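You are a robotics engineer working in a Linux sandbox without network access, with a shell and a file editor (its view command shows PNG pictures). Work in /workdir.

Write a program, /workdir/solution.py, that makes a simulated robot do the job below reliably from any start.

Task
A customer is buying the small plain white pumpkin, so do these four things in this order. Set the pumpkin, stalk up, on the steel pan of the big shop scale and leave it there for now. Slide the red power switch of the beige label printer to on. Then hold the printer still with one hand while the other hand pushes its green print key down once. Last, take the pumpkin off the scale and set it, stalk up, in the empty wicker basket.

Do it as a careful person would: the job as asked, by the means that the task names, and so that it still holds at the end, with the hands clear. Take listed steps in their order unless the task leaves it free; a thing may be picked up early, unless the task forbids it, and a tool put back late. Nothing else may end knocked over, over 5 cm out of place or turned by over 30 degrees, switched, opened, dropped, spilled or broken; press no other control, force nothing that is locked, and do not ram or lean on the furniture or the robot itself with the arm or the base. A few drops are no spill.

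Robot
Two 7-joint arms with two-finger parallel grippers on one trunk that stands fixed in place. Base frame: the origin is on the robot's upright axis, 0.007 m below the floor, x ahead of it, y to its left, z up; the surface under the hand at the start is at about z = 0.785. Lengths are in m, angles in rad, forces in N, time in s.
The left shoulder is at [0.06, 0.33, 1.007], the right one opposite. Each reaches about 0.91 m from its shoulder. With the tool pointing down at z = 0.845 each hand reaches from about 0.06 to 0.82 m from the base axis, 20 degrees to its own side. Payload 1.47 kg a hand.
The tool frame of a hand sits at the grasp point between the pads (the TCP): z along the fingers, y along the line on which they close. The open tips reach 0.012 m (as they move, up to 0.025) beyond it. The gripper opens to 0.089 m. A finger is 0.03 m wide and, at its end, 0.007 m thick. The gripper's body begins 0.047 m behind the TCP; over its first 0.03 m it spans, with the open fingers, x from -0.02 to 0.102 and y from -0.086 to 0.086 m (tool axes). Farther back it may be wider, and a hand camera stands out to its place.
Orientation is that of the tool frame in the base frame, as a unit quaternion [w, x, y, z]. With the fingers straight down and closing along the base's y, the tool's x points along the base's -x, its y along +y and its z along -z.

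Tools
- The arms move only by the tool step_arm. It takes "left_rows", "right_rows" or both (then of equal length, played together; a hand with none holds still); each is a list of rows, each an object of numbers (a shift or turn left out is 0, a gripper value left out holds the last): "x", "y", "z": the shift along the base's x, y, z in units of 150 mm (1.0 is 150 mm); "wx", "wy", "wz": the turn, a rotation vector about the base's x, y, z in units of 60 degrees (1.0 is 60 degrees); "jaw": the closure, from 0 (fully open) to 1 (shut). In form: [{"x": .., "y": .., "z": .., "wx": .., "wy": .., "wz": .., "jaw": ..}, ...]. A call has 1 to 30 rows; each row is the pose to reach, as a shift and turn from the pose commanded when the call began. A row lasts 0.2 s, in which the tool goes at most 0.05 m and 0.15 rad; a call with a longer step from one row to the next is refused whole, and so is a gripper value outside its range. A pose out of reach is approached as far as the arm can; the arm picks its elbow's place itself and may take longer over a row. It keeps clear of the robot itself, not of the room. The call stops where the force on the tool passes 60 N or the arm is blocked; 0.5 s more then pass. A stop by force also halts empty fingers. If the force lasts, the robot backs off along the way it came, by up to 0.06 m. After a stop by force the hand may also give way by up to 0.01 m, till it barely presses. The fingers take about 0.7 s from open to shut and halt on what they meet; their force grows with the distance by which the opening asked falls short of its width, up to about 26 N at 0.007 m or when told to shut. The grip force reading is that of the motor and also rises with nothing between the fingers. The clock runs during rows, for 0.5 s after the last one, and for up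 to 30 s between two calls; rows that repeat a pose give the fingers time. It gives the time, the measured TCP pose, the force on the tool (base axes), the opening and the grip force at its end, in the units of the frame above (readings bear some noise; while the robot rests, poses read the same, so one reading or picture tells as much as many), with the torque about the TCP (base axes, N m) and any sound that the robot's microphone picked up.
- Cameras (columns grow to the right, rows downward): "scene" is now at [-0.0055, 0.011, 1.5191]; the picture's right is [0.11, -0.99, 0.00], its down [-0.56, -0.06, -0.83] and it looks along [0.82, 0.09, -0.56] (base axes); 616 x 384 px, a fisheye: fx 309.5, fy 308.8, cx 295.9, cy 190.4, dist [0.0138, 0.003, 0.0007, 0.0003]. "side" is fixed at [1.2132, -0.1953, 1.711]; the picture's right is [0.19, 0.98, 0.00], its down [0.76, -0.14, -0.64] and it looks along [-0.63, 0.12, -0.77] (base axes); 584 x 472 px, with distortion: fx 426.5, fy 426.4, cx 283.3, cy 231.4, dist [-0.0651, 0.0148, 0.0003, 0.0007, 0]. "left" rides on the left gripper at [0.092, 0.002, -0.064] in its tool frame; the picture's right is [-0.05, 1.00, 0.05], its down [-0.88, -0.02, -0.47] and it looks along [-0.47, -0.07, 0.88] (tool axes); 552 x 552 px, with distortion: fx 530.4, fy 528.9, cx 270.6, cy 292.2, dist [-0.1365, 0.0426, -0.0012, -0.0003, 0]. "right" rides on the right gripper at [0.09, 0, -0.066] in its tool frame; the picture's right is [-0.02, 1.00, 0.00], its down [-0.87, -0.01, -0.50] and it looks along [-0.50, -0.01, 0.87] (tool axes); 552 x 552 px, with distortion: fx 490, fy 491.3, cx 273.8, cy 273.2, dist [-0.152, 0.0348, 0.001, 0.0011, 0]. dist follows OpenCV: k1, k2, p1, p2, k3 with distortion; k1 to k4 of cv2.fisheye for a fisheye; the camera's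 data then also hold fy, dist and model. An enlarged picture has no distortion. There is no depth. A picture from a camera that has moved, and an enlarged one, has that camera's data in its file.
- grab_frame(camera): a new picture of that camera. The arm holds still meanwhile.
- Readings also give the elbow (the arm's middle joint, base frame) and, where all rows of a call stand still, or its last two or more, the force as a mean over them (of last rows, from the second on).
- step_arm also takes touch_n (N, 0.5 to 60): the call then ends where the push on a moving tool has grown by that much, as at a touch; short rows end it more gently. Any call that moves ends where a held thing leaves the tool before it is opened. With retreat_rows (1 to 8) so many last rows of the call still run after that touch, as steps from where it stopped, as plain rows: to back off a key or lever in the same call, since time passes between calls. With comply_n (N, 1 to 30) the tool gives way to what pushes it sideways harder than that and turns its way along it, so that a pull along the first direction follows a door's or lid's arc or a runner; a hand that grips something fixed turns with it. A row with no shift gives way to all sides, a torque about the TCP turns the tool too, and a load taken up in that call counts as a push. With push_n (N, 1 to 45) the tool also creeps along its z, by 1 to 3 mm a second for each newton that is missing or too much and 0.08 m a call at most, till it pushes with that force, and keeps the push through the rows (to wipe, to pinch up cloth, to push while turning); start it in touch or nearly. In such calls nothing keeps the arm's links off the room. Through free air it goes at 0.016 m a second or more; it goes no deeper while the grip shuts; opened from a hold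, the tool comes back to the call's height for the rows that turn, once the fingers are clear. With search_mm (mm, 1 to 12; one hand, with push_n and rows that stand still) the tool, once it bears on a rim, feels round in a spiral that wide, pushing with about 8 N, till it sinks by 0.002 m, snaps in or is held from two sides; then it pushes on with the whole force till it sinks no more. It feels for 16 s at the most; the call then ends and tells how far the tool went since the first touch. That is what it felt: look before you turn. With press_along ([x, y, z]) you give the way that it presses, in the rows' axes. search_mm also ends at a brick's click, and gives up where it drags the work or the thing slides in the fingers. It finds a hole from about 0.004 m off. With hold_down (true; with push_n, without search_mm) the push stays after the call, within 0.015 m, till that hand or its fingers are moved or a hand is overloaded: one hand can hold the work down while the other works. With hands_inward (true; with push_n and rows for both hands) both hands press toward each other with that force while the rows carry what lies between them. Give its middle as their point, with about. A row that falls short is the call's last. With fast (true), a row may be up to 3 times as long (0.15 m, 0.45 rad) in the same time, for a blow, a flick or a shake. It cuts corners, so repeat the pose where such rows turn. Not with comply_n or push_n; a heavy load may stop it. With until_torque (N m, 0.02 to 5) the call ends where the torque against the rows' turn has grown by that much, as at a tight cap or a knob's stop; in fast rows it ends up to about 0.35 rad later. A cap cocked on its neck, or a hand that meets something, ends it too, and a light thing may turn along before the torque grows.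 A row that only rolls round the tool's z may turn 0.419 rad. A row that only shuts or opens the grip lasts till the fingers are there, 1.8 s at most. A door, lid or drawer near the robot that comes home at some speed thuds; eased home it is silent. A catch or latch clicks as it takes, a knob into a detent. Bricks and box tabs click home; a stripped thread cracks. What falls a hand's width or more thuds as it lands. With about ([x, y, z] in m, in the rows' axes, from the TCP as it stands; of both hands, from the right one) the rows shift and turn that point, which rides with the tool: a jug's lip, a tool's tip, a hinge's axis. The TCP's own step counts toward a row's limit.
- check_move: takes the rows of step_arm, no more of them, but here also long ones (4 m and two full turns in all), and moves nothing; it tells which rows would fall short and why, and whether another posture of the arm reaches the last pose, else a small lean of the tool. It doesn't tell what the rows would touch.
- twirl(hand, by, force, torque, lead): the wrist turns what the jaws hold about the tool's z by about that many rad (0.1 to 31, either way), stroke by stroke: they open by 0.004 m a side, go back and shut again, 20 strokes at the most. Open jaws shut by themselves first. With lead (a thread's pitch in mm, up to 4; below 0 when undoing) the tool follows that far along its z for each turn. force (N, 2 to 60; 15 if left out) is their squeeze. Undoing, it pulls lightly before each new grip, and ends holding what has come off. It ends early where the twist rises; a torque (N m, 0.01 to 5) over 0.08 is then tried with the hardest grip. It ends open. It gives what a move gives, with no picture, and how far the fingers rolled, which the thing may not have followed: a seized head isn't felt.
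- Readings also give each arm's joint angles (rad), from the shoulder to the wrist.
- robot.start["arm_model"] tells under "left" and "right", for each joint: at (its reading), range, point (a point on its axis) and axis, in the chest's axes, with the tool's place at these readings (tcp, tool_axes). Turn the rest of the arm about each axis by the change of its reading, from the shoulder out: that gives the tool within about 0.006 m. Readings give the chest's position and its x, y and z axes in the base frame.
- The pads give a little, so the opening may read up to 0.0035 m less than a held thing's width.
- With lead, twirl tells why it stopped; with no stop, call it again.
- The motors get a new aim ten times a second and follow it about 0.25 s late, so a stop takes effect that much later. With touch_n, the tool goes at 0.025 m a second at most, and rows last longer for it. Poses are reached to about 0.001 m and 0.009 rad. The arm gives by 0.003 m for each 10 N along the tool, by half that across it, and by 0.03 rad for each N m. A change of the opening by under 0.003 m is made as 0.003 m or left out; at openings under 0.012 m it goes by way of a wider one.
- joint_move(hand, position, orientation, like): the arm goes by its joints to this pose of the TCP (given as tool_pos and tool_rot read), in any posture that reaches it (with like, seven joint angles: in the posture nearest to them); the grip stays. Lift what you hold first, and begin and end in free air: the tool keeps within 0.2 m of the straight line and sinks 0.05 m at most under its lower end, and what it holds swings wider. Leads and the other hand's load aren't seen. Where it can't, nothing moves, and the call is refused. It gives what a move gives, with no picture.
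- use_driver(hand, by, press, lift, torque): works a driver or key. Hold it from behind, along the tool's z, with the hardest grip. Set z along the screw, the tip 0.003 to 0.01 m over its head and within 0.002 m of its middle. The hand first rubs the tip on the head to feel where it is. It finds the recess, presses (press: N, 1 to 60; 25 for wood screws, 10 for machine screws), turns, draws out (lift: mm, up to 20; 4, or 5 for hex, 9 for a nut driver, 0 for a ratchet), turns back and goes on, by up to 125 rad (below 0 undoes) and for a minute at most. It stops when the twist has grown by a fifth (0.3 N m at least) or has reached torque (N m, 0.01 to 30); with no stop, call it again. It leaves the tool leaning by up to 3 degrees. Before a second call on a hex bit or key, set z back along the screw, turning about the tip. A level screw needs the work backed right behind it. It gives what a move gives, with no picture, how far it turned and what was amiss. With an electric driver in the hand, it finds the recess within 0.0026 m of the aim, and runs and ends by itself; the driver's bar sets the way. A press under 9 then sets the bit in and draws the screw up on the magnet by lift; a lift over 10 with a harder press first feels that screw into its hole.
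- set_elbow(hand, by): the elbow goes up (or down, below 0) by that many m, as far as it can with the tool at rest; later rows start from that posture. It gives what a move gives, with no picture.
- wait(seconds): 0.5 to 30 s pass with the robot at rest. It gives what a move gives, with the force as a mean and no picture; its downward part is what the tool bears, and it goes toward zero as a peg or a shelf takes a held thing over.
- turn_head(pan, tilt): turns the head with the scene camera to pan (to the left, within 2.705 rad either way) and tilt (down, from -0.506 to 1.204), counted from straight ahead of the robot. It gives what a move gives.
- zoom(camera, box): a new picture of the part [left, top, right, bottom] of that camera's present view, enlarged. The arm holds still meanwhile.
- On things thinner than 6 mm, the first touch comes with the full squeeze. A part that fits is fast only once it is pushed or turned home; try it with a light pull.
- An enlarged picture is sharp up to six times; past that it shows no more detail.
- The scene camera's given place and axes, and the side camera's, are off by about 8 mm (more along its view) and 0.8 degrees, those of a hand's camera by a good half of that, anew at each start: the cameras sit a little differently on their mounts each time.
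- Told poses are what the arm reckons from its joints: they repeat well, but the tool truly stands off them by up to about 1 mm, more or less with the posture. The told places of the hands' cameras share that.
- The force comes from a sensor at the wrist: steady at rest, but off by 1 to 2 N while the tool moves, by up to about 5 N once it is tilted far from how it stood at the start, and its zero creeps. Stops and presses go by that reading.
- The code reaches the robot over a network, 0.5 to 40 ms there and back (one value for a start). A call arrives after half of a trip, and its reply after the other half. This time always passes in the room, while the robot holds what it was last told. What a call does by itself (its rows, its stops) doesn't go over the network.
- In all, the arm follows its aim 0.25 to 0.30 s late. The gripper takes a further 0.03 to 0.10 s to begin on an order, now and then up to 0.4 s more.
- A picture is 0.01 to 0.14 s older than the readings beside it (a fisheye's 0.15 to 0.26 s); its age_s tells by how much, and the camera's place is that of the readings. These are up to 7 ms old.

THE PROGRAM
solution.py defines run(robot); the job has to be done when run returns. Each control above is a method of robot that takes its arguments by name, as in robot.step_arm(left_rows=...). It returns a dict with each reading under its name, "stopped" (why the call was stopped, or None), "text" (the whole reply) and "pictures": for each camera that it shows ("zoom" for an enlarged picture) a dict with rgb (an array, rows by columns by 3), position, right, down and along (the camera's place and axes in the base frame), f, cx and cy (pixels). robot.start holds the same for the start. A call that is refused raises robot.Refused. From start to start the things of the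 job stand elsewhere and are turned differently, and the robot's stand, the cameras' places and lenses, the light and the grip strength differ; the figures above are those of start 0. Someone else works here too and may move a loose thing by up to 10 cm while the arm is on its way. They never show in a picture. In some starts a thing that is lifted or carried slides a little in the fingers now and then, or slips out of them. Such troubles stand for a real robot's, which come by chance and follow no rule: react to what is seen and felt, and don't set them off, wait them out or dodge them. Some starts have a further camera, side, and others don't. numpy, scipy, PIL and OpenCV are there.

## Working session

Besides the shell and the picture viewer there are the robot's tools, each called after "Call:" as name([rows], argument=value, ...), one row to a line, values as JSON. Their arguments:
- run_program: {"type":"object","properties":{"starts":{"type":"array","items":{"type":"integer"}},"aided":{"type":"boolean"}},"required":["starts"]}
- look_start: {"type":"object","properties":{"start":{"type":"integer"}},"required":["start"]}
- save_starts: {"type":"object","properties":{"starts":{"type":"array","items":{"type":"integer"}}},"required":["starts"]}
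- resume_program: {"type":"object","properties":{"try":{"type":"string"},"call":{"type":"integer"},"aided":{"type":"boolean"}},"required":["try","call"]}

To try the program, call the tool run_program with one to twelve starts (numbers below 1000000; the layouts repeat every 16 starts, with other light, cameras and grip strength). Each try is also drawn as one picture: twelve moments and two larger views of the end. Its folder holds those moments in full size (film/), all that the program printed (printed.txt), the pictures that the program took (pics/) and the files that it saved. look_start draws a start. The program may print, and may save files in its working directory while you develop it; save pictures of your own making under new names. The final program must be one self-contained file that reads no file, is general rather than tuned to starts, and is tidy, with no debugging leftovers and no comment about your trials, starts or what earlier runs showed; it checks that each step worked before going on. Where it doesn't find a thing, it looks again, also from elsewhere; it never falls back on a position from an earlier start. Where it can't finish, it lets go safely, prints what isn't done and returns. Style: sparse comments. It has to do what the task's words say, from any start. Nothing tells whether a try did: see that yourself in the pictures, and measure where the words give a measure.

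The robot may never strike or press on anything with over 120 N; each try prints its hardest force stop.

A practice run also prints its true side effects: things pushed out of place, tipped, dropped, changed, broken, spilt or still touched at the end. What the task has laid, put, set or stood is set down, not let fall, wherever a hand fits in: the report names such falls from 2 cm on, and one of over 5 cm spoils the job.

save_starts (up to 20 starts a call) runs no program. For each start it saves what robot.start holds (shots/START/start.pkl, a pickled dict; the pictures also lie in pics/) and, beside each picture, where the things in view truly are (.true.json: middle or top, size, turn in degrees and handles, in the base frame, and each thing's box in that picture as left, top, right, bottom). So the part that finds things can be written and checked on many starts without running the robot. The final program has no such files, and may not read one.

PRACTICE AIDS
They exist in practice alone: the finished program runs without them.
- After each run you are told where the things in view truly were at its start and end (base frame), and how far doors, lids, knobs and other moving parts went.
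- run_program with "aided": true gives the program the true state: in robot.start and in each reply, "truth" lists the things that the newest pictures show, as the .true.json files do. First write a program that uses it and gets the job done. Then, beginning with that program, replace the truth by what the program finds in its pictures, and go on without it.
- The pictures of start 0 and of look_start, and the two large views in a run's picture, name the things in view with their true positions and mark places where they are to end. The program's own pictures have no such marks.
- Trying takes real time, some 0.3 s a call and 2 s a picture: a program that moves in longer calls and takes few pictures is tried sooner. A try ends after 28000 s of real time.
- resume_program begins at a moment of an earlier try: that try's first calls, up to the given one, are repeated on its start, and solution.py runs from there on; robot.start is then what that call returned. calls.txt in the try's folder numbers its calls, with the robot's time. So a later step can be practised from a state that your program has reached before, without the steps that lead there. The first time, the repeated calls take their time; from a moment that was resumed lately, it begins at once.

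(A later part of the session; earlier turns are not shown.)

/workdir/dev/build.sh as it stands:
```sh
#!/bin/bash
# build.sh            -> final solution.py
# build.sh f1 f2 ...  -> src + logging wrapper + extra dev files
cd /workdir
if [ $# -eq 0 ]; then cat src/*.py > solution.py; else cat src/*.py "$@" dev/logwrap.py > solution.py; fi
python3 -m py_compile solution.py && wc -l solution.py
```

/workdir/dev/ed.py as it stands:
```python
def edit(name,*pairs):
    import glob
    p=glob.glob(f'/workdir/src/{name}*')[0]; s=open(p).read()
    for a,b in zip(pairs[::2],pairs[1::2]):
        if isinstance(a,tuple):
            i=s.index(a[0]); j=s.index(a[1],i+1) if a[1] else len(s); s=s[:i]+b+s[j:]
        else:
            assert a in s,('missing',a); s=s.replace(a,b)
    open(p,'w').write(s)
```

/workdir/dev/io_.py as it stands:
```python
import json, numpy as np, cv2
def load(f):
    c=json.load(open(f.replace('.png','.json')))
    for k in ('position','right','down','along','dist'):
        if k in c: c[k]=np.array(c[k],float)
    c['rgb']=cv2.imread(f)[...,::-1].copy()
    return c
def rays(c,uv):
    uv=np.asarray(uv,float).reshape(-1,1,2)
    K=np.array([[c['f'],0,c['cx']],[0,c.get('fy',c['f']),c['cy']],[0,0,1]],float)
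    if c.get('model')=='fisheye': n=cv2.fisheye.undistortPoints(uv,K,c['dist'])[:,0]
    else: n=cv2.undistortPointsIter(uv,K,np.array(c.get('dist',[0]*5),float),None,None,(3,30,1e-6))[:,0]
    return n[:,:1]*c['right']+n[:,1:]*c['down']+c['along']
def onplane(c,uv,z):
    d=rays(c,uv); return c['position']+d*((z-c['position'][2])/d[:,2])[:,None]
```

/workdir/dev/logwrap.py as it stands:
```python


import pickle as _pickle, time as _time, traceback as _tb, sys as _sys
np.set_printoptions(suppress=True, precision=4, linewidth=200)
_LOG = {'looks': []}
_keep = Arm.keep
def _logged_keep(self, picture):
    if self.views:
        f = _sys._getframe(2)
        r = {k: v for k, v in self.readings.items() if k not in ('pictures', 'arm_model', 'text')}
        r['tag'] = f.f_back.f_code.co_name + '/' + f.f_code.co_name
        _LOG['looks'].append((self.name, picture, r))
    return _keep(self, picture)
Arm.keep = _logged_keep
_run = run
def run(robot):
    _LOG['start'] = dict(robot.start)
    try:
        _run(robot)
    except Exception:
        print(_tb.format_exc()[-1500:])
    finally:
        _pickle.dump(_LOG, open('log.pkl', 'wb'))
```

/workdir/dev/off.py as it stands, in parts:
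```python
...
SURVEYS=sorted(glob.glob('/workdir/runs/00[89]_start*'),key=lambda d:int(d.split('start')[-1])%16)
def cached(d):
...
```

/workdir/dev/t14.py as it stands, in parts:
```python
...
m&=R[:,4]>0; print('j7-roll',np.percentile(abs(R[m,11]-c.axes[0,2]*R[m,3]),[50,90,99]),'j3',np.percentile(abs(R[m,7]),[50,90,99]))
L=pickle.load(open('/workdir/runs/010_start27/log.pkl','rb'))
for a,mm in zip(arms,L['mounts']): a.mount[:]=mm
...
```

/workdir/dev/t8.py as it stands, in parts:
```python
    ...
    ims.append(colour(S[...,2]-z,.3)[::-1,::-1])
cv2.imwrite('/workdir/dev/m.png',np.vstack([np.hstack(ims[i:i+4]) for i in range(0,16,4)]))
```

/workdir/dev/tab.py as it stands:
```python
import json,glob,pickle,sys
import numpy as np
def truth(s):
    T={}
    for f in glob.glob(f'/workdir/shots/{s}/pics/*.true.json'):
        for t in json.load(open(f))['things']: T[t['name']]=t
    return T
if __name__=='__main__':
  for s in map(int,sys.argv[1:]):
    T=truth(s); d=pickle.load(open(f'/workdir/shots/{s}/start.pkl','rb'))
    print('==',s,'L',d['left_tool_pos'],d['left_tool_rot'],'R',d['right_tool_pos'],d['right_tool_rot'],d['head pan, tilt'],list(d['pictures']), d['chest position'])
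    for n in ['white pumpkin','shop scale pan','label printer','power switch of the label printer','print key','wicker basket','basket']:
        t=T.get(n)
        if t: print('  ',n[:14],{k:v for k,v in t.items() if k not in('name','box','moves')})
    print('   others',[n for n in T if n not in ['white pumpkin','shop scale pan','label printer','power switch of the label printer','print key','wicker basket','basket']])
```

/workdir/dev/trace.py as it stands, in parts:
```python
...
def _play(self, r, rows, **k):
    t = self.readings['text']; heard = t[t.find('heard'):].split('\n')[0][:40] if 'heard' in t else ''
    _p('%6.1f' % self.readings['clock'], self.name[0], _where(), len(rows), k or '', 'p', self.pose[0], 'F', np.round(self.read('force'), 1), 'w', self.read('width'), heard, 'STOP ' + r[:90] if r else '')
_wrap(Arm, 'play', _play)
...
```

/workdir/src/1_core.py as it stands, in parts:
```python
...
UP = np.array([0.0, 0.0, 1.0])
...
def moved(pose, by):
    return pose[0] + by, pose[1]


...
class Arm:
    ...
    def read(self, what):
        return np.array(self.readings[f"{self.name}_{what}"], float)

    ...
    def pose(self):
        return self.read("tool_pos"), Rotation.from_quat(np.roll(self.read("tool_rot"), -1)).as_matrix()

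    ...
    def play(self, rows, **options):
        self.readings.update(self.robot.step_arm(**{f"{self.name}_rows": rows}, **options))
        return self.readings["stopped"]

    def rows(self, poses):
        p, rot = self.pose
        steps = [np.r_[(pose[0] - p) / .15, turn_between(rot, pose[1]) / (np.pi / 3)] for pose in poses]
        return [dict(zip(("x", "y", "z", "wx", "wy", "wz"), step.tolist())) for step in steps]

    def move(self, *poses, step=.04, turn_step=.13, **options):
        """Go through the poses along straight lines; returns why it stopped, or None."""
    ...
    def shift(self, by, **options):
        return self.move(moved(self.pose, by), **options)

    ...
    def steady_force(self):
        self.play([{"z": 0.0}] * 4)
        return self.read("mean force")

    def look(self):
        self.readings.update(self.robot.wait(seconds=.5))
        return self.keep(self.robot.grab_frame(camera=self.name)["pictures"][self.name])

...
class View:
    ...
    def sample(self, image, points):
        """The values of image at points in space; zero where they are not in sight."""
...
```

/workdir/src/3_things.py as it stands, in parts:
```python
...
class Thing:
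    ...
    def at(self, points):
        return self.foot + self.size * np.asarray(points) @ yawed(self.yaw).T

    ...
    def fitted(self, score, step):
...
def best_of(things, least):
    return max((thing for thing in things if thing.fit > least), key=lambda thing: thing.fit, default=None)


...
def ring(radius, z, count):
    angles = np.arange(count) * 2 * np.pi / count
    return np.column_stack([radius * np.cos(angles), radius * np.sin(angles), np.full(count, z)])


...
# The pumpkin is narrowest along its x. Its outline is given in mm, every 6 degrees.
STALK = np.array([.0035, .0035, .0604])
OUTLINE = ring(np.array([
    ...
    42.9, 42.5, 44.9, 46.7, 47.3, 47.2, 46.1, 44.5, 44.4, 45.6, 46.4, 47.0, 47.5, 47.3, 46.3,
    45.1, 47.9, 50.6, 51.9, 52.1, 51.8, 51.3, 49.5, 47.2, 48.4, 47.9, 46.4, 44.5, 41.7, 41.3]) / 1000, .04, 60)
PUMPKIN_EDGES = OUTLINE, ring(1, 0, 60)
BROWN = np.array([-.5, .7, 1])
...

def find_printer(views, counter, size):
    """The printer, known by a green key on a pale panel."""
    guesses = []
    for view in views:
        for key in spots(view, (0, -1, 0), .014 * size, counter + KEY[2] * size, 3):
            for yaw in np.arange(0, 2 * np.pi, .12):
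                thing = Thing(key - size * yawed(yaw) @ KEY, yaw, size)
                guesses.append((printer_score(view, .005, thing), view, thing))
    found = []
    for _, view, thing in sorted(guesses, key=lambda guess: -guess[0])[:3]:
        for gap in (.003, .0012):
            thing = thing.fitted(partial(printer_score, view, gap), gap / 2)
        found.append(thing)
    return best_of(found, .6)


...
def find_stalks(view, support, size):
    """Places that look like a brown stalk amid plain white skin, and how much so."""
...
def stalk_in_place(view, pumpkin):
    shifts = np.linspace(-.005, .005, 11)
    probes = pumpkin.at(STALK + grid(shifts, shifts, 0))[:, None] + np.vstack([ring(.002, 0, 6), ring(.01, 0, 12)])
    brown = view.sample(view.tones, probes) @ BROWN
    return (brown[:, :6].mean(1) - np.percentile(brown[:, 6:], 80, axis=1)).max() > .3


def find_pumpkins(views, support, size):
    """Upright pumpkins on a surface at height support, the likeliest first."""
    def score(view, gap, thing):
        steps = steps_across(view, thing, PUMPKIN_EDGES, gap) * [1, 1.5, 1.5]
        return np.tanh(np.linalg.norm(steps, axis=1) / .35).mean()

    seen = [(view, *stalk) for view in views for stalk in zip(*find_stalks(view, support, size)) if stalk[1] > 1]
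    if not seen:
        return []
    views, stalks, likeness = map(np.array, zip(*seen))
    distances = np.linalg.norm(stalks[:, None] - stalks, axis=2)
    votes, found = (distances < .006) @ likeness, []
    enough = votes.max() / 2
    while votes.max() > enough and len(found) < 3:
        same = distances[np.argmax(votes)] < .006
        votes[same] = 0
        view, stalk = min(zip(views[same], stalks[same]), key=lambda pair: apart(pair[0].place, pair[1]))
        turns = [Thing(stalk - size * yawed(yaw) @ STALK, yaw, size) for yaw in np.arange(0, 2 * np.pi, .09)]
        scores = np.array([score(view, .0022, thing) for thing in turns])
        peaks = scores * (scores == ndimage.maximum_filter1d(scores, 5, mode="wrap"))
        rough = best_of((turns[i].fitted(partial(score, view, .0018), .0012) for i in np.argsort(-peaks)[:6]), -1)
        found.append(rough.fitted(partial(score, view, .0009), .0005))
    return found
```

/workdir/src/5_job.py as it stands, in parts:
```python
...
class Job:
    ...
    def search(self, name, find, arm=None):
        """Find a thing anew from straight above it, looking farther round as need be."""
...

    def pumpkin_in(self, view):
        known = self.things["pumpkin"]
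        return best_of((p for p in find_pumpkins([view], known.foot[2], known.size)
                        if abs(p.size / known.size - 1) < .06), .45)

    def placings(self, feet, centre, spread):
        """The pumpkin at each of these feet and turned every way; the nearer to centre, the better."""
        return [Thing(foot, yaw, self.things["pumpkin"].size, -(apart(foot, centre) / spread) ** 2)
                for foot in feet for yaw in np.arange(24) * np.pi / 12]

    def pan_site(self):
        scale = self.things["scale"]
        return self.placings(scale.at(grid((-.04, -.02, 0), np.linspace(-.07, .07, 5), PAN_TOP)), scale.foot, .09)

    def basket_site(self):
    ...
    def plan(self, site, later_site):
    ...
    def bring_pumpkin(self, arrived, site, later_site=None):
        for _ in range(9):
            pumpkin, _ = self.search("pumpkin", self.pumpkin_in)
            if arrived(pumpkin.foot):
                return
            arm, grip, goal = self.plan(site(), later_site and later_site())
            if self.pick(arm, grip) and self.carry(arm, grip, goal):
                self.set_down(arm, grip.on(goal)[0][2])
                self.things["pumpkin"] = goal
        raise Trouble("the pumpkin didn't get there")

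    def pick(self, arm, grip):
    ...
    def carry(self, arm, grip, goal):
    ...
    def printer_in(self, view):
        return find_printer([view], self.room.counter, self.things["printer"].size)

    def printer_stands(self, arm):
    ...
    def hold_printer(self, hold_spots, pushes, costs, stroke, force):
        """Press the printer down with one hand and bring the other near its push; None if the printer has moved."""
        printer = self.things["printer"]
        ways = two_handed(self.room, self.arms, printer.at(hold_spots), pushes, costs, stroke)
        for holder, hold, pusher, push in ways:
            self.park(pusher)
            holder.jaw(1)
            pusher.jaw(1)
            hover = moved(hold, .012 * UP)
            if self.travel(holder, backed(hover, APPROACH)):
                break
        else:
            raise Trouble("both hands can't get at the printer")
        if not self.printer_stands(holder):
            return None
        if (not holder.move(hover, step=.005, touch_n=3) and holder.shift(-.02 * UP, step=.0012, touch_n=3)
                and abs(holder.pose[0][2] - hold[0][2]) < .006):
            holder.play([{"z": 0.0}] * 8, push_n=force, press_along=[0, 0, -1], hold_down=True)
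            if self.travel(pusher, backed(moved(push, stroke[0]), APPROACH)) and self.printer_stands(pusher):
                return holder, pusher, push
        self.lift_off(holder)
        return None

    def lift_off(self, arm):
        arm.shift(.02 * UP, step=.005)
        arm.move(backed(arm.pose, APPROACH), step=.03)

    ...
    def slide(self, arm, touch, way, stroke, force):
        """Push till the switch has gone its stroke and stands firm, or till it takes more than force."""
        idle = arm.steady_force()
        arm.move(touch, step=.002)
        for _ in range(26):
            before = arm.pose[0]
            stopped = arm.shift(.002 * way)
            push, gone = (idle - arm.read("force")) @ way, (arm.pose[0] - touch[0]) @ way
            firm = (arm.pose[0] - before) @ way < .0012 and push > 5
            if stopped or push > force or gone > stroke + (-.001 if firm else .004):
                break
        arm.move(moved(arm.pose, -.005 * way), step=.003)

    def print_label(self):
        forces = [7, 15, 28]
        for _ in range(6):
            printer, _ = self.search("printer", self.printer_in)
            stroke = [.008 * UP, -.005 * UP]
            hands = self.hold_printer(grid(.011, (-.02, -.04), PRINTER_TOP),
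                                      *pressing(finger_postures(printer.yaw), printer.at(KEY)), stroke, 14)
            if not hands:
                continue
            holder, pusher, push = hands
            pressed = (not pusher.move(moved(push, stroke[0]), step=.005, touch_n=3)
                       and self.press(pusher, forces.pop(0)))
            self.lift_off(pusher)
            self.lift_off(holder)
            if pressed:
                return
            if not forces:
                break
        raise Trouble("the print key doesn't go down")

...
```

Call:
run_program(starts=[6,27])

```text
start 6: the program ran to its end; ended at 261 s after 171 calls; force stops 0; side effects: none; picture: runs/011_start6/film.png
truly, at the start (base frame, m): white pumpkin middle [0.275, -0.325, 0.815], turned -92.0 degrees; shop scale pan top [0.87, -0.114, 0.891], turned -96.0 degrees; power switch of the label printer middle [0.401, 0.128, 0.869], slid to 0.0 (shut 0.0, open 0.016); label printer middle [0.426, 0.068, 0.821], turned -112.0 degrees; print key middle [0.373, 0.057, 0.868], slid to -0.0 (shut 0.0, open 0.004); basket top [0.417, 0.455, 0.791], turned -92.0 degrees; lid of the label printer middle [0.476, 0.049, 0.865], turned to -0.0 degrees (shut 0.0, open 105.0)
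truly, at the end (base frame, m): white pumpkin middle [0.275, -0.325, 0.815], turned -92.0 degrees; shop scale pan top [0.87, -0.114, 0.891], turned -96.0 degrees; power switch of the label printer middle [0.401, 0.128, 0.869], slid to 0.0 (shut 0.0, open 0.016); label printer middle [0.426, 0.068, 0.821], turned -112.0 degrees; print key middle [0.373, 0.057, 0.868], slid to -0.0 (shut 0.0, open 0.004); basket top [0.417, 0.455, 0.791], turned -92.0 degrees; onion squash middle [0.503, -0.409, 0.85], turned 71.0 degrees; price ticket middle [0.579, -0.615, 0.783], turned -72.0 degrees; striped squash middle [0.688, -0.431, 0.823], turned -106.0 degrees; price ticket middle [0.532, -0.718, 0.783], turned -108.0 degrees; wicker basket middle [0.417, 0.455, 0.845], turned -92.0 degrees
truly, parts that move: power switch of the label printer slides from 0 (shut) to 16 (open) mm: 0 at the start, 0 to 0 on the way, 0 at the end; print key slides from 0 (shut) to 4 (open) mm: -0 at the start, -0 to -0 on the way, -0 at the end; lid of the label printer turns from 0 (shut) to 105 (open) degrees: -0 at the start, -0 to -0 on the way, -0 at the end; shop scale tare button slides from 0 (shut) to 2 (open) mm: -0 at the start, -0 to -0 on the way, -0 at the end
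Stopped: the pumpkin didn't get there. Not done: setting the pumpkin on the scale, switching the printer on, pushing the print key, setting the pumpkin in the basket, taking the hands clear.

start 27: the program ran to its end; ended at 257 s after 149 calls; force stops 0; side effects: label printer is still touched; picture: runs/011_start27/film.png
truly, at the start (base frame, m): white pumpkin middle [0.317, -0.251, 0.776], turned 125.0 degrees; shop scale pan top [0.825, -0.246, 0.848], turned -97.0 degrees; power switch of the label printer middle [0.363, 0.05, 0.828], slid to -0.0 (shut 0.0, open 0.016); label printer middle [0.412, 0.012, 0.782], turned -82.0 degrees; print key middle [0.373, -0.023, 0.827], slid to -0.0 (shut 0.0, open 0.004); basket top [0.434, 0.288, 0.753], turned -97.0 degrees; lid of the label printer middle [0.462, 0.02, 0.823], turned to -0.0 degrees (shut 0.0, open 105.0); wicker basket middle [0.434, 0.288, 0.804], turned -97.0 degrees; rubber stamp middle [0.587, 0.176, 0.784], turned -65.0 degrees
truly, at the end (base frame, m): white pumpkin middle [0.788, -0.238, 0.878], turned 46.0 degrees; shop scale pan top [0.825, -0.246, 0.848], turned -97.0 degrees; power switch of the label printer middle [0.365, 0.034, 0.828], slid to 0.0156 (shut 0.0, open 0.016); label printer middle [0.412, 0.012, 0.782], turned -82.0 degrees; print key middle [0.373, -0.023, 0.827], slid to -0.0 (shut 0.0, open 0.004); basket top [0.434, 0.288, 0.753], turned -97.0 degrees; lid of the label printer middle [0.463, 0.02, 0.823], turned to -0.0 degrees (shut 0.0, open 105.0); rubber stamp middle [0.587, 0.176, 0.784], turned -65.0 degrees; order card middle [0.574, -0.088, 0.746], turned -108.0 degrees; wicker basket middle [0.434, 0.288, 0.804],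 turned -97.0 degrees; ink pad middle [0.633, 0.055, 0.752], turned -103.0 degrees; lid of the ink pad middle [0.702, 0.039, 0.747], turned to 180.0 degrees (shut 0.0, open 180.0); sponge middle [0.699, 0.241, 0.761]; shop scale tare button middle [0.66, -0.285, 0.808], slid to -0.0 (shut 0.0, open 0.002); full label roll middle [0.799, 0.059, 0.775], turned -142.0 degrees; enamel mug middle [0.674, 0.366, 0.784], turned -29.0 degrees
truly, parts that move: power switch of the label printer slides from 0 (shut) to 16 (open) mm: -0 at the start, -0 to 15.6 on the way, 15.6 at the end; print key slides from 0 (shut) to 4 (open) mm: -0 at the start, -0 to -0 on the way, -0 at the end; lid of the label printer turns from 0 (shut) to 105 (open) degrees: -0 at the start, -0 to -0 on the way, -0 at the end; shop scale tare button slides from 0 (shut) to 2 (open) mm: -0 at the start, -0 to -0 on the way, -0 at the end; lid of the ink pad turns from 0 (shut) to 180 (open) degrees: 180 at the start, 180 to 180 on the way, 180 at the end
Traceback (most recent call last):
  File "solution.py", line 1240, in run
    _run(robot)
    ~~~~^^^^^^^
  File "solution.py", line 1178, in run
    step()
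    ~~~~^^
  File "solution.py", line 1152, in print_label
    and self.press(pusher, forces.pop(0)))
        ~~~~~~~~~~^^^^^^^^^^^^^^^^^^^^^^^
  File "solution.py", line 1163, in press
    arm.play([arm.row(moved(arm.pose, -depth * UP)) for depth in depths], touch_n=force, retreat_rows=2)
              ^^^^^^^
AttributeError: 'Arm' object has no attribute 'row'. Did you mean: 'rows'?
```

```bash
cd /workdir && grep -E "PLAN" runs/011_start6/trace.txt | head -1; sed -i 's/STOP stopped in row \([0-9]*\) ([a-z]* hand): the force on the tool changed.*/TOUCH r\1/' runs/011_start27/trace.txt; grep -A200 PLAN runs/011_start27/trace.txt | grep -v -E "travel<|jaw<" | cut -c1-150; cd dev && python3 - <<'EOF'
from ed import edit
edit('5',("        stalks, likeness = find_stalks(arm.look()","            if arm.move(pose, step=.003"),"        if stalk_in_place(arm.look(), pumpkin):\n",
"arm.play([arm.row(moved(arm.pose, -depth * UP)) for depth in depths], touch_n","arm.play(arm.rows([moved(arm.pose, -depth * UP) for depth in depths]), touch_n")
EOF
sed -i "s/'STOP ' + r\[:90\] if r else ''/'' if not r else 'TOUCH' if 'as was asked' in r else 'STOP ' + r[:90]/" trace.py
```

```text
PLAN right lean 40 tilt 40 grasp [ 0.2702 -0.3344  0.8281] goal [ 0.8294 -0.0692  0.89  ] tcp [ 0.8188 -0.0714  0.9357]
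PLAN right lean -20 tilt 19 grasp [ 0.3199 -0.2508  0.7786] goal [ 0.7882 -0.24    0.8497] tcp [ 0.7894 -0.2415  0.8821]
 111.8 r pick<bring_pumpkin 6 {'touch_n': 4} p [ 0.3269 -0.27    0.8347] F [0.9 0.2 0.4] w 0.0887  
 117.7 r pick<bring_pumpkin 21 {'touch_n': 6} p [ 0.3198 -0.2509  0.7781] F [0.9 0.3 0.5] w 0.0887  
 120.9 r carry<bring_pumpkin 5  p [ 0.3187 -0.2505  0.8131] F [ 0.8  0.4 -2.2] w 0.0851  
 121.8 r carry<bring_pumpkin 1  p [ 0.3191 -0.2506  0.8134] F [ 0.8  0.4 -2.2] w 0.0851  
 126.8 r carry<bring_pumpkin 22  p [ 0.592  -0.2457  0.8829] F [ 0.5  0.2 -2.3] w 0.0851  
 130.5 r carry<bring_pumpkin 16  p [ 0.7892 -0.242   0.9269] F [ 0.  -0.2 -2.4] w 0.0851  
 131.3 r carry<bring_pumpkin 1  p [ 0.7894 -0.2402  0.9177] F [ 0.4  0.  -2.1] w 0.0851  
 132.6 r steady_force<set_down 4  p [ 0.7893 -0.2402  0.9175] F [ 0.3  0.  -2.4] w 0.0851  
 137.6 r set_down<bring_pumpkin 22 {'touch_n': 2} p [ 0.7895 -0.2413  0.892 ] F [ 0.   0.  -2.5] w 0.0851  
 140.5 r set_down<bring_pumpkin 21 {'touch_n': 2} p [ 0.7892 -0.2398  0.8809] F [-0.1  0.3 -1.9] w 0.0851  TOUCH r12
 141.3 r set_down<bring_pumpkin 1  p [ 0.7897 -0.2399  0.8809] F [-0.8 -0.1  0.6] w 0.0851  
 142.6 r steady_force<set_down 4  p [ 0.7893 -0.2399  0.8809] F [-1.   0.   2.2] w 0.0851  
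 146.6 r set_down<bring_pumpkin 8  p [ 0.7775 -0.2465  0.9164] F [-0.2  0.  -0.5] w 0.0887  
 147.7 r set_down<bring_pumpkin 3  p [ 0.7632 -0.2558  0.9638] F [ 0.   0.1 -0.5] w 0.0887  
SEE pumpkin [ 0.7872 -0.2396  0.8497] yaw 45 size 0.963 fit 0.53
SEE printer [0.4113 0.0123 0.7463] yaw -81.9 size 0.965 fit 1.84 switch -0.031249999999999355
STANDS right True fit 1.52 [ 0.0014 -0.      0.    ]
 169.7 r hold_printer<switch_on 18 {'touch_n': 3} p [ 0.4066 -0.0292  0.8556] F [ 0.6 -0.1  0.2] w 0.0  
 173.0 r hold_printer<switch_on 17 {'touch_n': 3} p [ 0.4074 -0.0296  0.8429] F [ 0.3 -0.3  0.9] w 0.0  TOUCH r14
 175.1 r hold_printer<switch_on 8 {'push_n': 18, 'press_along': [0, 0, -1], 'hold_down': True} p [ 0.4077 -0.0293  0.8428] F [-7.  -4.5 17. ] w 0.0  
STANDS left True fit 1.42 [-0.0016  0.0021 -0.0023]
 187.4 l switch_on 18 {'touch_n': 3} p [0.3527 0.0653 0.8522] F [-0.2  0.3  0.2] w 0.0  
 188.8 l steady_force<slide 4  p [0.3526 0.0653 0.8522] F [0.  0.8 0.1] w 0.0  
 189.9 l slide<switch_on 3  p [0.3533 0.0601 0.8521] F [0.1 2.4 0.7] w 0.0  
 190.7 l slide<switch_on 1  p [0.3535 0.0576 0.8522] F [-1.3  2.3  0.6] w 0.0  
 191.4 l slide<switch_on 1  p [0.3543 0.0561 0.8521] F [-1.3  2.   0.3] w 0.0  
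 192.2 l slide<switch_on 1  p [0.3542 0.0537 0.8524] F [-0.8  3.2  1.6] w 0.0  
 192.9 l slide<switch_on 1  p [0.3548 0.0513 0.8522] F [-0.8  3.   2.2] w 0.0  
 193.7 l slide<switch_on 1  p [0.3553 0.0496 0.8523] F [-0.5  2.3  0.4] w 0.0  
 194.5 l slide<switch_on 1  p [0.3555 0.0479 0.8524] F [-0.7  2.6 -0.1] w 0.0  
 195.2 l slide<switch_on 1  p [0.3558 0.0456 0.8523] F [-0.8  2.3  2.5] w 0.0  
 196.0 l slide<switch_on 1  p [0.3557 0.0449 0.8524] F [-0.9  3.9  0.9] w 0.0  
 196.7 l slide<switch_on 1  p [0.3557 0.0447 0.8523] F [-1.3  6.8  2.5] w 0.0  
 197.7 l slide<switch_on 2  p [0.356  0.0459 0.8524] F [0.4 0.8 0.3] w 0.0  
 199.0 l lift_off<switch_on 4  p [0.3557 0.0464 0.8725] F [0.4 0.6 0. ] w 0.0  
 200.3 l lift_off<switch_on 3  p [0.3248 0.0418 0.9562] F [0.1 0.5 0. ] w 0.0  
 201.7 r lift_off<switch_on 4  p [ 0.4065 -0.0292  0.8539] F [0.6 0.5 0.4] w 0.0  
 202.9 r lift_off<switch_on 3  p [ 0.4106 -0.0602  0.939 ] F [ 0.5  0.1 -0.2] w 0.0  
SEE printer [0.4112 0.0126 0.7463] yaw -81.7 size 0.967 fit 1.84 switch 0.9531250000000013
SEE printer [0.4116 0.0124 0.7463] yaw -81.8 size 0.967 fit 1.83 switch 0.9531250000000013
STANDS left True fit 1.59 [ 0.0007  0.     -0.0002]
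 239.8 l hold_printer<print_label 19 {'touch_n': 3} p [0.3958 0.0506 0.8557] F [-0.6 -0.4 -0.2] w 0.0  
 243.1 l hold_printer<print_label 17 {'touch_n': 3} p [0.3972 0.0507 0.8428] F [-0.6  0.  -0.4] w 0.0  TOUCH r14
 245.3 l hold_printer<print_label 8 {'push_n': 14, 'press_along': [0, 0, -1], 'hold_down': True} p [0.3976 0.0507 0.8428] F [-5.6  2.9 14.2] w 0.0  
STANDS right True fit 1.21 [-0.0027  0.0007  0.0006]
 257.4 r print_label 18 {'touch_n': 3} p [ 0.3684 -0.0199  0.8689] F [ 0.4 -0.3  0.5] w 0.0  
```

```bash
cd /workdir/dev && cat > show.py <<'EOF'
"show.py cols size pattern rundirs... : montage of logged looks whose tag matches"
import sys,pickle,re,cv2,numpy as np
cols,size,pat=int(sys.argv[1]),int(sys.argv[2]),sys.argv[3]; ims=[]
for d in sys.argv[4:]:
    for i,(n,p,r) in enumerate(pickle.load(open(d+'/log.pkl','rb'))['looks']):
        lab='%s #%d %s %s'%(d.rstrip('/').split('start')[-1],i,n[0],r['tag'])
        if re.search(pat,lab):
            im=cv2.resize(np.uint8(p['rgb'])[...,::-1],(size,size),interpolation=cv2.INTER_AREA); cv2.putText(im,lab,(3,14),0,.45,(0,0,255)); ims.append(im)
ims+=[ims[0]*0]*(-len(ims)%cols)
cv2.imwrite('/workdir/dev/m.png',np.vstack([np.hstack(ims[i:i+cols]) for i in range(0,len(ims),cols)]))
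EOF
python3 show.py 5 330 'look_down|stands|pick' ../runs/011_start27
```

```text
(no output)
```

View /workdir/dev/m.png

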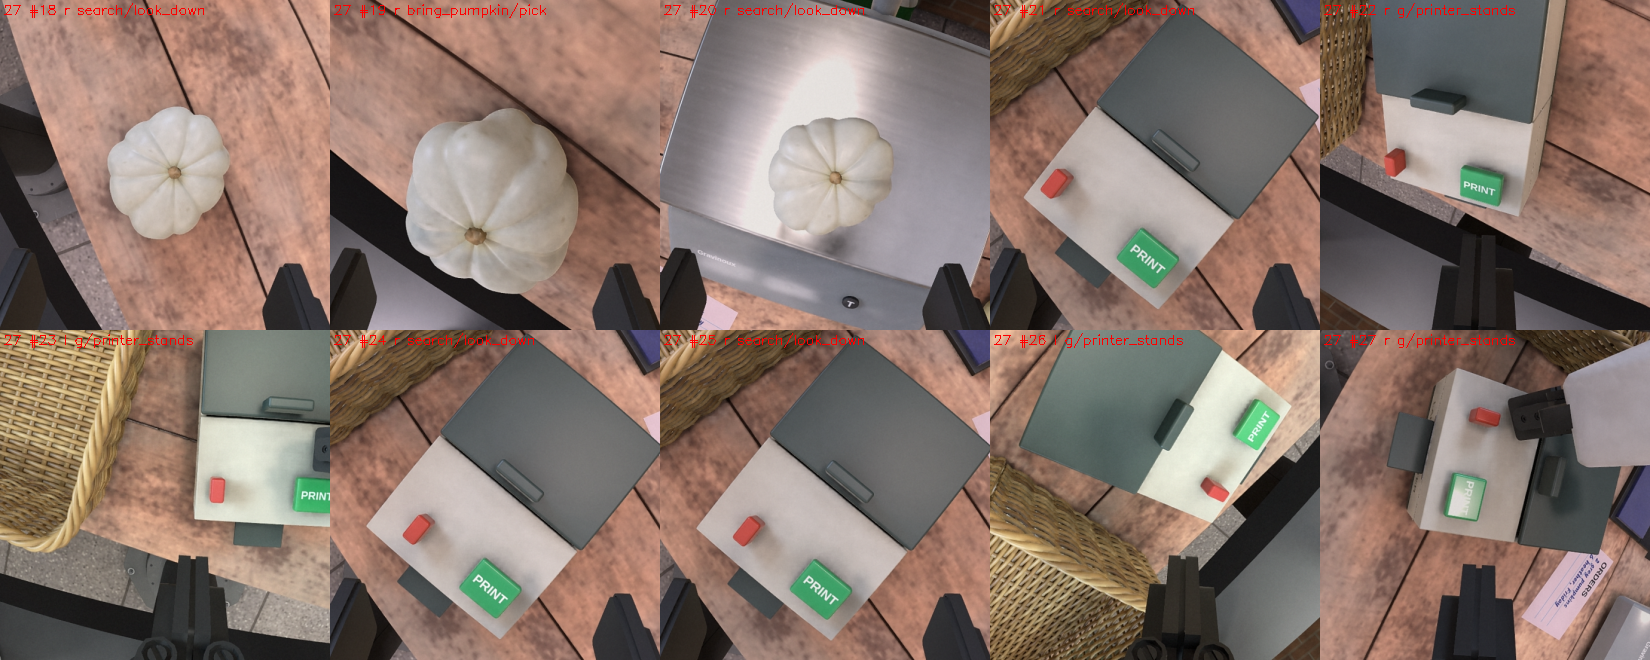

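```bash
cd /workdir/dev && cat > t15.py <<'EOF'
from off import *
acc=[]
for d in SURVEYS:
    arms,T,z,R=cached(d); s=T['shop scale pan']['size'][0]/.296; v=arms[0].views[7]; f=find_pumpkins([v],z,s)[0]
    P=v.sample(v.tones,f.at([STALK+ring(r,0,360) for r in (.012,.018,.024,.03)]))@BROWN
    acc.append(P-ndimage.gaussian_filter1d(P,10,axis=1,mode='wrap'))
A=ndimage.gaussian_filter1d(np.mean(acc,0),1,axis=1,mode='wrap')
for a in A: print([(int(i),round(float(a[i]),2)) for i in np.flatnonzero((a==ndimage.maximum_filter1d(a,25,mode='wrap'))&(a>.012))])
EOF
python3 t15.py
```

```text
Traceback (most recent call last):
  File "/workdir/dev/t15.py", line 4, in <module>
    arms,T,z,R=cached(d); s=T['shop scale pan']['size'][0]/.296; v=arms[0].views[7]; f=find_pumpkins([v],z,s)[0]
               ~~~~~~^^^
  File "/workdir/dev/off.py", line 37, in cached
    arms,T=offline(d); f=d+'/cache.pkl'
           ~~~~~~~^^^
  File "/workdir/dev/off.py", line 24, in offline
    C=a.aim[1].T@a.views[0].told_axes
      ^^^^^
AttributeError: 'Arm' object has no attribute 'aim'
```

```bash
cd /workdir/dev && sed -i 's/a\.aim/a.pose/' off.py && python3 t15.py
```

```text
[(35, 0.01), (70, 0.01), (113, 0.01), (161, 0.01), (186, 0.01), (260, 0.01), (352, 0.02)]
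[(36, 0.02), (71, 0.02), (104, 0.02), (162, 0.02), (193, 0.02), (224, 0.01), (268, 0.02), (350, 0.02)]
[(37, 0.02), (71, 0.02), (106, 0.02), (163, 0.02), (194, 0.02), (224, 0.02), (262, 0.01), (348, 0.02)]
[(37, 0.04), (72, 0.01), (115, 0.02), (163, 0.02), (194, 0.02), (226, 0.02), (266, 0.02), (344, 0.03)]
```

```bash
cd /workdir/dev && python3 - <<'EOF'
from ed import edit
edit('3',"def find_printer(views, counter, size):","def find_printer(views, counter, size, last=None):",
"""    guesses = []
    for view in views:
        for key""","""    guesses = [(np.inf, views[0], last)] if last else []
    for view in views:
        for key""",
"axis=1) / .35).mean()","axis=1) / .25).mean()",
"""        found.append(rough.fitted(partial(score, view, .0009), .0005))
""","""        fine = rough.fitted(partial(score, view, .0009), .0005)
        chance = np.mean([score(view, .0009, replace(fine, yaw=fine.yaw + by)) for by in np.linspace(.3, 6, 16)])
        found.append(replace(fine, fit=fine.fit / (chance + .02)))
""")
edit('5',("    def pumpkin_in(","    def placings("),'''    def pumpkin_in(self, view):
        """The pumpkin in a view from above. Off the counter, its apparent size tells how high it stands."""
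        known, counter = self.things["pumpkin"], self.room.counter
        for support in (known.foot[2], *(counter + np.arange(0, .12, .018))):
            found = best_of(find_pumpkins([view], support, known.size), 1.8)
            if found and abs(found.size / known.size - 1) < .06:
                middle = view.place + (found.at(WAIST) - view.place) * known.size / found.size
                foot = middle - known.size * WAIST
                if abs(foot[2] - counter) < .007 and support == counter:
                    return found
                return replace(found, foot=foot, size=known.size)
        return None

''',
"""        for _ in range(9):
            pumpkin, _ = self.search("pumpkin", self.pumpkin_in)
            if arrived(pumpkin.foot):
                return
            arm, grip, goal = self.plan(site(), later_site and later_site())
            if self.pick(arm, grip) and self.carry(arm, grip, goal):
""","""        carried = False
        for _ in range(9):
            pumpkin, _ = self.search("pumpkin", self.pumpkin_in)
            if carried and arrived(pumpkin.foot):
                return
            arm, grip, goal = self.plan(site(), later_site and later_site())
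            carried = self.pick(arm, grip) and self.carry(arm, grip, goal)
            if carried:
""",
"""        return find_printer([view], self.room.counter, self.things["printer"].size)
""","""        known = self.things["printer"]
        return find_printer([view], self.room.counter, known.size, known)
""",
"""            holder.play([{"z": 0.0}] * 8, push_n=force, press_along=[0, 0, -1], hold_down=True)
""","""            self.bear_down(holder, force)
""",
"""    def lift_off(self, arm):
        arm.shift(.02 * UP, step=.005)
""",'''    def bear_down(self, arm, force):
        """Press straight down and stay so, giving way sideways so as not to shove."""
        aside = np.zeros(3)
        for push in (force / 2, force, force):
            arm.play(arm.rows([moved(arm.pose, aside)] * 6), push_n=push, press_along=[0, 0, -1], hold_down=True)
            aside = arm.read("force") * [.0003, .0003, 0]

    def lift_off(self, arm):
        arm.shift(.04 * UP, step=.006)
''',
("        idle = arm.steady_force()","    def print_label"),'''        idle, push = arm.steady_force(), 0
        arm.move(touch, step=.002)
        for _ in range(26):
            before = arm.pose[0]
            stopped = arm.shift(.002 * way)
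            push, gone = (idle - arm.read("force")) @ way, (arm.pose[0] - touch[0]) @ way
            firm = (arm.pose[0] - before) @ way < .0012 and push > 5
            if stopped or push > force or gone > stroke + (-.001 if firm else .004):
                break
        arm.shift(-(.004 + .0006 * max(push, 0)) * way, step=.003)

''')
edit('3',"STALK = np.array([.0035, .0035, .0604])","STALK, WAIST = np.array([.0035, .0035, .0604]), np.array([0, 0, .04])","/ 1000, .04, 60)","/ 1000, WAIST[2], 60)")
EOF
cd .. && dev/build.sh dev/trace.py
```

```text
1263 solution.py
```

Call:
run_program(starts=[6,9,13])

```text
start 6: the program ran to its end; ended at 364 s after 199 calls; force stops 0; side effects: none; picture: runs/012_start6/film.png
truly, at the start (base frame, m): white pumpkin middle [0.275, -0.325, 0.815], turned -92.0 degrees; shop scale pan top [0.87, -0.114, 0.891], turned -96.0 degrees; power switch of the label printer middle [0.401, 0.128, 0.869], slid to 0.0 (shut 0.0, open 0.016); label printer middle [0.426, 0.068, 0.821], turned -112.0 degrees; print key middle [0.373, 0.057, 0.868], slid to -0.0 (shut 0.0, open 0.004); basket top [0.417, 0.455, 0.791], turned -92.0 degrees; lid of the label printer middle [0.476, 0.049, 0.865], turned to -0.0 degrees (shut 0.0, open 105.0)
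truly, at the end (base frame, m): white pumpkin middle [0.872, -0.063, 0.923], turned -139.0 degrees; shop scale pan top [0.87, -0.114, 0.891], turned -96.0 degrees; power switch of the label printer middle [0.395, 0.113, 0.869], slid to 0.0164 (shut 0.0, open 0.016); label printer middle [0.427, 0.068, 0.821], turned -112.0 degrees; print key middle [0.373, 0.057, 0.868], slid to -0.0 (shut 0.0, open 0.004); basket top [0.417, 0.455, 0.791], turned -92.0 degrees; shop scale tare button middle [0.696, -0.157, 0.849], slid to -0.0 (shut 0.0, open 0.002); price ticket middle [0.723, -0.279, 0.783], turned -16.0 degrees; shop scale middle [0.849, -0.112, 0.999], turned -96.0 degrees; striped squash middle [0.688, -0.431, 0.823], turned -106.0 degrees; onion squash middle [0.503, -0.409, 0.85], turned 71.0 degrees; large orange pumpkin middle [0.891, -0.429, 0.875], turned 143.0 degrees; acorn squash middle [0.677, -0.563, 0.834], turned 147.0 degrees; lid of the label printer middle [0.477, 0.049, 0.865], turned to -0.0 degrees (shut 0.0, open 105.0); wicker basket middle [0.417, 0.455, 0.845], turned -92.0 degrees
truly, parts that move: power switch of the label printer slides from 0 (shut) to 16 (open) mm: 0 at the start, 0 to 16.4 on the way, 16.4 at the end; print key slides from 0 (shut) to 4 (open) mm: -0 at the start, -0 to -0 on the way, -0 at the end; lid of the label printer turns from 0 (shut) to 105 (open) degrees: -0 at the start, -0 to -0 on the way, -0 at the end; shop scale tare button slides from 0 (shut) to 2 (open) mm: -0 at the start, -0 to -0 on the way, -0 at the end; lid of the ink pad turns from 0 (shut) to 180 (open) degrees: 180 at the start, 180 to 180 on the way, 180 at the end
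Stopped: the pumpkin is not to be found. Not done: setting the pumpkin in the basket, taking the hands clear.

start 9: the program ran to its end; ended at 444 s after 257 calls; force stops 0; side effects: none; picture: runs/012_start9/film.png
truly, at the start (base frame, m): white pumpkin middle [0.409, -0.144, 0.84], turned -167.0 degrees; shop scale pan top [0.834, -0.017, 0.918], turned -93.0 degrees; power switch of the label printer middle [0.269, 0.068, 0.896], slid to 0.0 (shut 0.0, open 0.017); label printer middle [0.284, 0.133, 0.846], turned 32.0 degrees; print key middle [0.336, 0.11, 0.895], slid to -0.0 (shut 0.0, open 0.004); basket top [0.37, 0.529, 0.815], turned -93.0 degrees; lid of the label printer middle [0.255, 0.18, 0.891], turned to -0.0 degrees (shut 0.0, open 105.0); shop scale tare button middle [0.658, -0.071, 0.875], slid to -0.0 (shut 0.0, open 0.002); wicker basket middle [0.37, 0.529, 0.87], turned -93.0 degrees
truly, at the end (base frame, m): white pumpkin middle [0.343, 0.564, 0.848], turned -30.0 degrees; shop scale pan top [0.834, -0.017, 0.918], turned -93.0 degrees; power switch of the label printer middle [0.285, 0.078, 0.896], slid to 0.0169 (shut 0.0, open 0.017); label printer middle [0.286, 0.134, 0.846], turned 32.0 degrees; print key middle [0.338, 0.111, 0.895], slid to -0.0 (shut 0.0, open 0.004); basket top [0.37, 0.529, 0.815], turned -93.0 degrees; wicker basket middle [0.37, 0.529, 0.87], turned -93.0 degrees; rubber stamp middle [0.544, 0.42, 0.848], turned -61.0 degrees; lid of the label printer middle [0.257, 0.181, 0.891], turned to -0.0 degrees (shut 0.0, open 105.0); ink pad middle [0.623, 0.311, 0.814], turned -88.0 degrees; sponge middle [0.629, 0.489, 0.824]
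truly, parts that move: power switch of the label printer slides from 0 (shut) to 17 (open) mm: 0 at the start, 0 to 16.9 on the way, 16.9 at the end; print key slides from 0 (shut) to 4 (open) mm: -0 at the start, -0 to 4.2 on the way, -0 at the end; lid of the label printer turns from 0 (shut) to 105 (open) degrees: -0 at the start, -0 to -0 on the way, -0 at the end; shop scale tare button slides from 0 (shut) to 2 (open) mm: -0 at the start, -0 to -0 on the way, -0 at the end; lid of the ink pad turns from 0 (shut) to 180 (open) degrees: 180 at the start, 180 to 180 on the way, 180 at the end
Stopped: the pumpkin is not to be found. Not done: setting the pumpkin in the basket, taking the hands clear.

start 13: the program ran to its end; ended at 356 s after 194 calls; force stops 0; side effects: none; picture: runs/012_start13/film.png
truly, at the start (base frame, m): white pumpkin middle [0.35, -0.344, 0.744], turned 169.0 degrees; shop scale pan top [0.81, -0.154, 0.813], turned -86.0 degrees; power switch of the label printer middle [0.369, -0.124, 0.794], slid to -0.0 (shut 0.0, open 0.015); label printer middle [0.317, -0.094, 0.75], turned 105.0 degrees; print key middle [0.35, -0.056, 0.793], slid to -0.0 (shut 0.0, open 0.004); basket top [0.347, 0.282, 0.722], turned -86.0 degrees; lid of the label printer middle [0.27, -0.107, 0.79], turned to -0.0 degrees (shut 0.0, open 105.0); rubber stamp middle [0.511, 0.203, 0.751], turned -54.0 degrees; wicker basket middle [0.347, 0.282, 0.771], turned -86.0 degrees; lid middle [0.508, -0.528, 0.814], turned -136.0 degrees; ink pad middle [0.584, 0.115, 0.722], turned -57.0 degrees; order card middle [0.545, -0.048, 0.715], turned -97.0 degrees
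truly, at the end (base frame, m): white pumpkin middle [0.345, 0.281, 0.752], turned 167.0 degrees; shop scale pan top [0.81, -0.154, 0.813], turned -86.0 degrees; power switch of the label printer middle [0.365, -0.109, 0.794], slid to 0.015 (shut 0.0, open 0.015); label printer middle [0.318, -0.094, 0.75], turned 105.0 degrees; print key middle [0.35, -0.056, 0.793], slid to -0.0 (shut 0.0, open 0.004); basket top [0.347, 0.282, 0.722], turned -86.0 degrees; lid middle [0.508, -0.528, 0.814], turned -136.0 degrees; seed tub middle [0.508, -0.528, 0.765], turned -136.0 degrees
truly, parts that move: power switch of the label printer slides from 0 (shut) to 15 (open) mm: -0 at the start, -0 to 15 on the way, 15 at the end; print key slides from 0 (shut) to 4 (open) mm: -0 at the start, -0 to 3.7 on the way, -0 at the end; lid of the label printer turns from 0 (shut) to 105 (open) degrees: -0 at the start, -0 to -0 on the way, -0 at the end; shop scale tare button slides from 0 (shut) to 2 (open) mm: -0 at the start, -0 to -0 on the way, -0 at the end; lid of the ink pad turns from 0 (shut) to 180 (open) degrees: 180 at the start, 180 to 180 on the way, 180 at the end
Done.
```

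```bash
cd /workdir && for s in 6 9 13; do echo "== $s"; grep -E "press<|PLAN|SEE pumpkin|STOP|heard|jaw<pick" runs/012_start$s/trace.txt | grep -v "w 0.0887  $" | uniq -c | cut -c6-190; done; grep -E "bear_down|print_label" runs/012_start6/trace.txt | sed "s/'press_along.*True}//" | cut -c1-140; cd dev; python3 show.py 6 280 '^6 #(19|2[0-1]|2[7-9]|3[0-1])|^9 #(19|20|3[0-1])' ../runs/012_start6 ../runs/012_start9
```

```text
== 6
 1 SEE pumpkin [ 0.2737 -0.3243  0.7826] yaw -92 size 1.026 fit 3.13
 1 PLAN right lean 40 tilt 40 grasp [ 0.2698 -0.3345  0.8283] goal [ 0.8289 -0.0696  0.8902] tcp [ 0.8182 -0.0718  0.9359]
 1  110.8 r jaw<pick 2  p [ 0.2606 -0.3914  0.8969] F [ 0.2  0.2 -0.1] w 0.0888  
 1  120.2 r jaw<pick 2  p [ 0.2696 -0.3345  0.8281] F [0.1 0.1 0. ] w 0.0768  
 1 SEE pumpkin [ 0.8323 -0.0684  0.8901] yaw -151 size 1.026 fit 3.31
 1  270.6 r press<print_label 20 {'touch_n': 7, 'retreat_rows': 2} p [0.3722 0.0558 0.9116] F [ 0.  -0.1  0.3] w 0.0 heard: click 
 1 SEE pumpkin [ 0.8321 -0.0686  0.8905] yaw -151 size 1.026 fit 3.36
 1 PLAN left lean 35 tilt 48 grasp [ 0.8214 -0.0707  0.9386] goal [0.3898 0.4866 0.7918] tcp [0.3989 0.4806 0.8398]
 1  310.6 l jaw<pick 2  p [ 0.7635 -0.0381  0.9985] F [ 0.1 -0.3  0.3] w 0.0888  
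 1  319.8 l jaw<pick 2  p [ 0.8214 -0.0711  0.939 ] F [-0.3  0.1  2.1] w 0.0789  
 1  321.6 l carry<bring_pumpkin 5  p [ 0.8214 -0.0702  0.9734] F [-1.2 -0.2  1.8] w 0.0  STOP stopped in row 5 (left hand): the held thing left the tool; the commanded pose is now the 
 1 SEE pumpkin [ 0.8717 -0.062   0.8884] yaw -142 size 1.026 fit 2.09
 1 SEE pumpkin [ 0.8723 -0.0622  0.8894] yaw -140 size 1.026 fit 2.78
 3 SEE pumpkin None
== 9
 1 SEE pumpkin [ 0.4088 -0.1428  0.8065] yaw -167 size 1.053 fit 2.88
 1 PLAN left lean 35 tilt 39 grasp [ 0.3998 -0.1415  0.8529] goal [ 0.7958 -0.0088  0.9204] tcp [ 0.7867 -0.0079  0.9668]
 1  113.5 l jaw<pick 2  p [ 0.3481 -0.1158  0.9224] F [-0.3  0.1 -0.5] w 0.0888  
 1  122.8 l jaw<pick 2  p [ 0.3993 -0.1414  0.853 ] F [-0.3  0.2 -0.5] w 0.0823  
 1 SEE pumpkin [ 0.7985 -0.0067  0.9175] yaw -164 size 1.053 fit 3.26
 1  175.7 l hold_printer<switch_on 17 {'touch_n': 3} p [0.3331 0.1395 0.9187] F [-0.6 -0.3  2.2] w 0.0 heard: click TOUCH
 1  177.4 l bear_down<hold_printer 6 {'push_n': 9.0, 'press_along': [0, 0, -1], 'hold_down': True} p [0.3329 0.1398 0.9154] F [-4.1  1.5  8.8] w 0.0 heard: click 
 1  237.6 l hold_printer<switch_on 17 {'touch_n': 3} p [0.333  0.1398 0.9188] F [-0.5 -0.2  2. ] w 0.0 heard: click TOUCH
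 1  239.3 l bear_down<hold_printer 6 {'push_n': 9.0, 'press_along': [0, 0, -1], 'hold_down': True} p [0.3329 0.1399 0.9154] F [-3.8  1.5  9.1] w 0.0 heard: click 
 1  337.7 l press<print_label 20 {'touch_n': 7, 'retreat_rows': 2} p [0.3385 0.1135 0.9386] F [-0.3  0.1 -0.7] w 0.0 heard: click 
 1 SEE pumpkin [ 0.7983 -0.0069  0.9166] yaw -165 size 1.053 fit 3.30
 1 PLAN left lean 35 tilt 43 grasp [ 0.7886 -0.0061  0.9639] goal [0.3424 0.5622 0.816 ] tcp [0.3487 0.5547 0.8633]
 1  364.6 l jaw<pick 2  p [0.7376 0.0289 1.0287] F [-0.2  0.3 -1.2] w 0.0888  
 1  373.9 l jaw<pick 2  p [ 0.7892 -0.0059  0.9645] F [-0.2  0.1  0.9] w 0.0821  
 8 SEE pumpkin None
== 13
 1 SEE pumpkin [ 0.3514 -0.3429  0.7145] yaw 168 size 0.937 fit 3.13
 1 PLAN right lean -10 tilt 22 grasp [ 0.3517 -0.341   0.7449] goal [ 0.7939 -0.1516  0.8138] tcp [ 0.7958 -0.1515  0.8442]
 1  118.7 r jaw<pick 2  p [ 0.3515 -0.3408  0.745 ] F [ 0.2 -0.1  0. ] w 0.0805  
 1 SEE pumpkin [ 0.7933 -0.1521  0.8122] yaw 91 size 0.937 fit 3.57
 1  181.2 l hold_printer<switch_on 17 {'touch_n': 3} p [ 0.3263 -0.0546  0.8151] F [-0.2  0.3  2.1] w 0.0 heard: click TOUCH
 1  267.4 l press<print_label 20 {'touch_n': 7, 'retreat_rows': 2} p [ 0.3554 -0.0548  0.8405] F [ 0.2  0.1 -0.1] w 0.0 heard: click 
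 1 SEE pumpkin [ 0.7931 -0.1518  0.8123] yaw 91 size 0.937 fit 3.45
 1 PLAN right lean -10 tilt 22 grasp [ 0.7951 -0.1517  0.8428] goal [0.3445 0.283  0.7228] tcp [0.3449 0.2849 0.7533]
 1  301.8 r jaw<pick 2  p [ 0.7951 -0.1514  0.8431] F [ 0.5 -0.1 -0.5] w 0.0805  
 1 SEE pumpkin [0.346  0.281  0.7224] yaw 166 size 0.937 fit 1.80
 181.2 r bear_down<hold_printer 6 {'push_n': 9.0,  p [0.4026 0.0351 0.8845] F [-1.6 -2.6  8.6] w 0.0  
 183.0 r bear_down<hold_printer 6 {'push_n': 18,  p [0.4027 0.0352 0.8845] F [-3.8 -5.  17.1] w 0.0  
 184.7 r bear_down<hold_printer 6 {'push_n': 18,  p [0.4025 0.0351 0.8845] F [-3.2 -1.1 19. ] w 0.0  
 242.6 l hold_printer<print_label 18 {'touch_n': 3} p [0.4302 0.113  0.8977] F [-0.1 -0.3  0.2] w 0.0  
 246.0 l hold_printer<print_label 17 {'touch_n': 3} p [0.4307 0.1134 0.8841] F [0.  0.1 0.5] w 0.0  TOUCH
 247.7 l bear_down<hold_printer 6 {'push_n': 7.0,  p [0.4309 0.1134 0.8841] F [-2.3  0.8  6.8] w 0.0  
 249.5 l bear_down<hold_printer 6 {'push_n': 14,  p [0.4309 0.1134 0.8841] F [-4.4  2.1 14.9] w 0.0  
 251.3 l bear_down<hold_printer 6 {'push_n': 14,  p [0.4309 0.1135 0.8841] F [-1.8  0.1 13.1] w 0.0  
 264.9 r print_label 18 {'touch_n': 3} p [0.3727 0.0552 0.9068] F [ 0.2 -0.1  0.1] w 0.0  
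 270.6 r press<print_label 20 {'touch_n': 7, 'retreat_rows': 2} p [0.3722 0.0558 0.9116] F [ 0.  -0.1  0.3] w 0.0 heard: click 
 272.6 r lift_off<print_label 7  p [0.3725 0.0552 0.9528] F [ 0.4  0.  -0.1] w 0.0  
 273.8 r lift_off<print_label 3  p [0.3606 0.0265 1.037 ] F [ 0.1 -0.1 -0.4] w 0.0  
 275.7 l lift_off<print_label 7  p [0.4282 0.1146 0.9168] F [ 0.  -0.1 -0.2] w 0.0  
 276.9 l lift_off<print_label 3  p [0.4243 0.1452 1.0013] F [-0.3 -0.2 -0.2] w 0.0  
```

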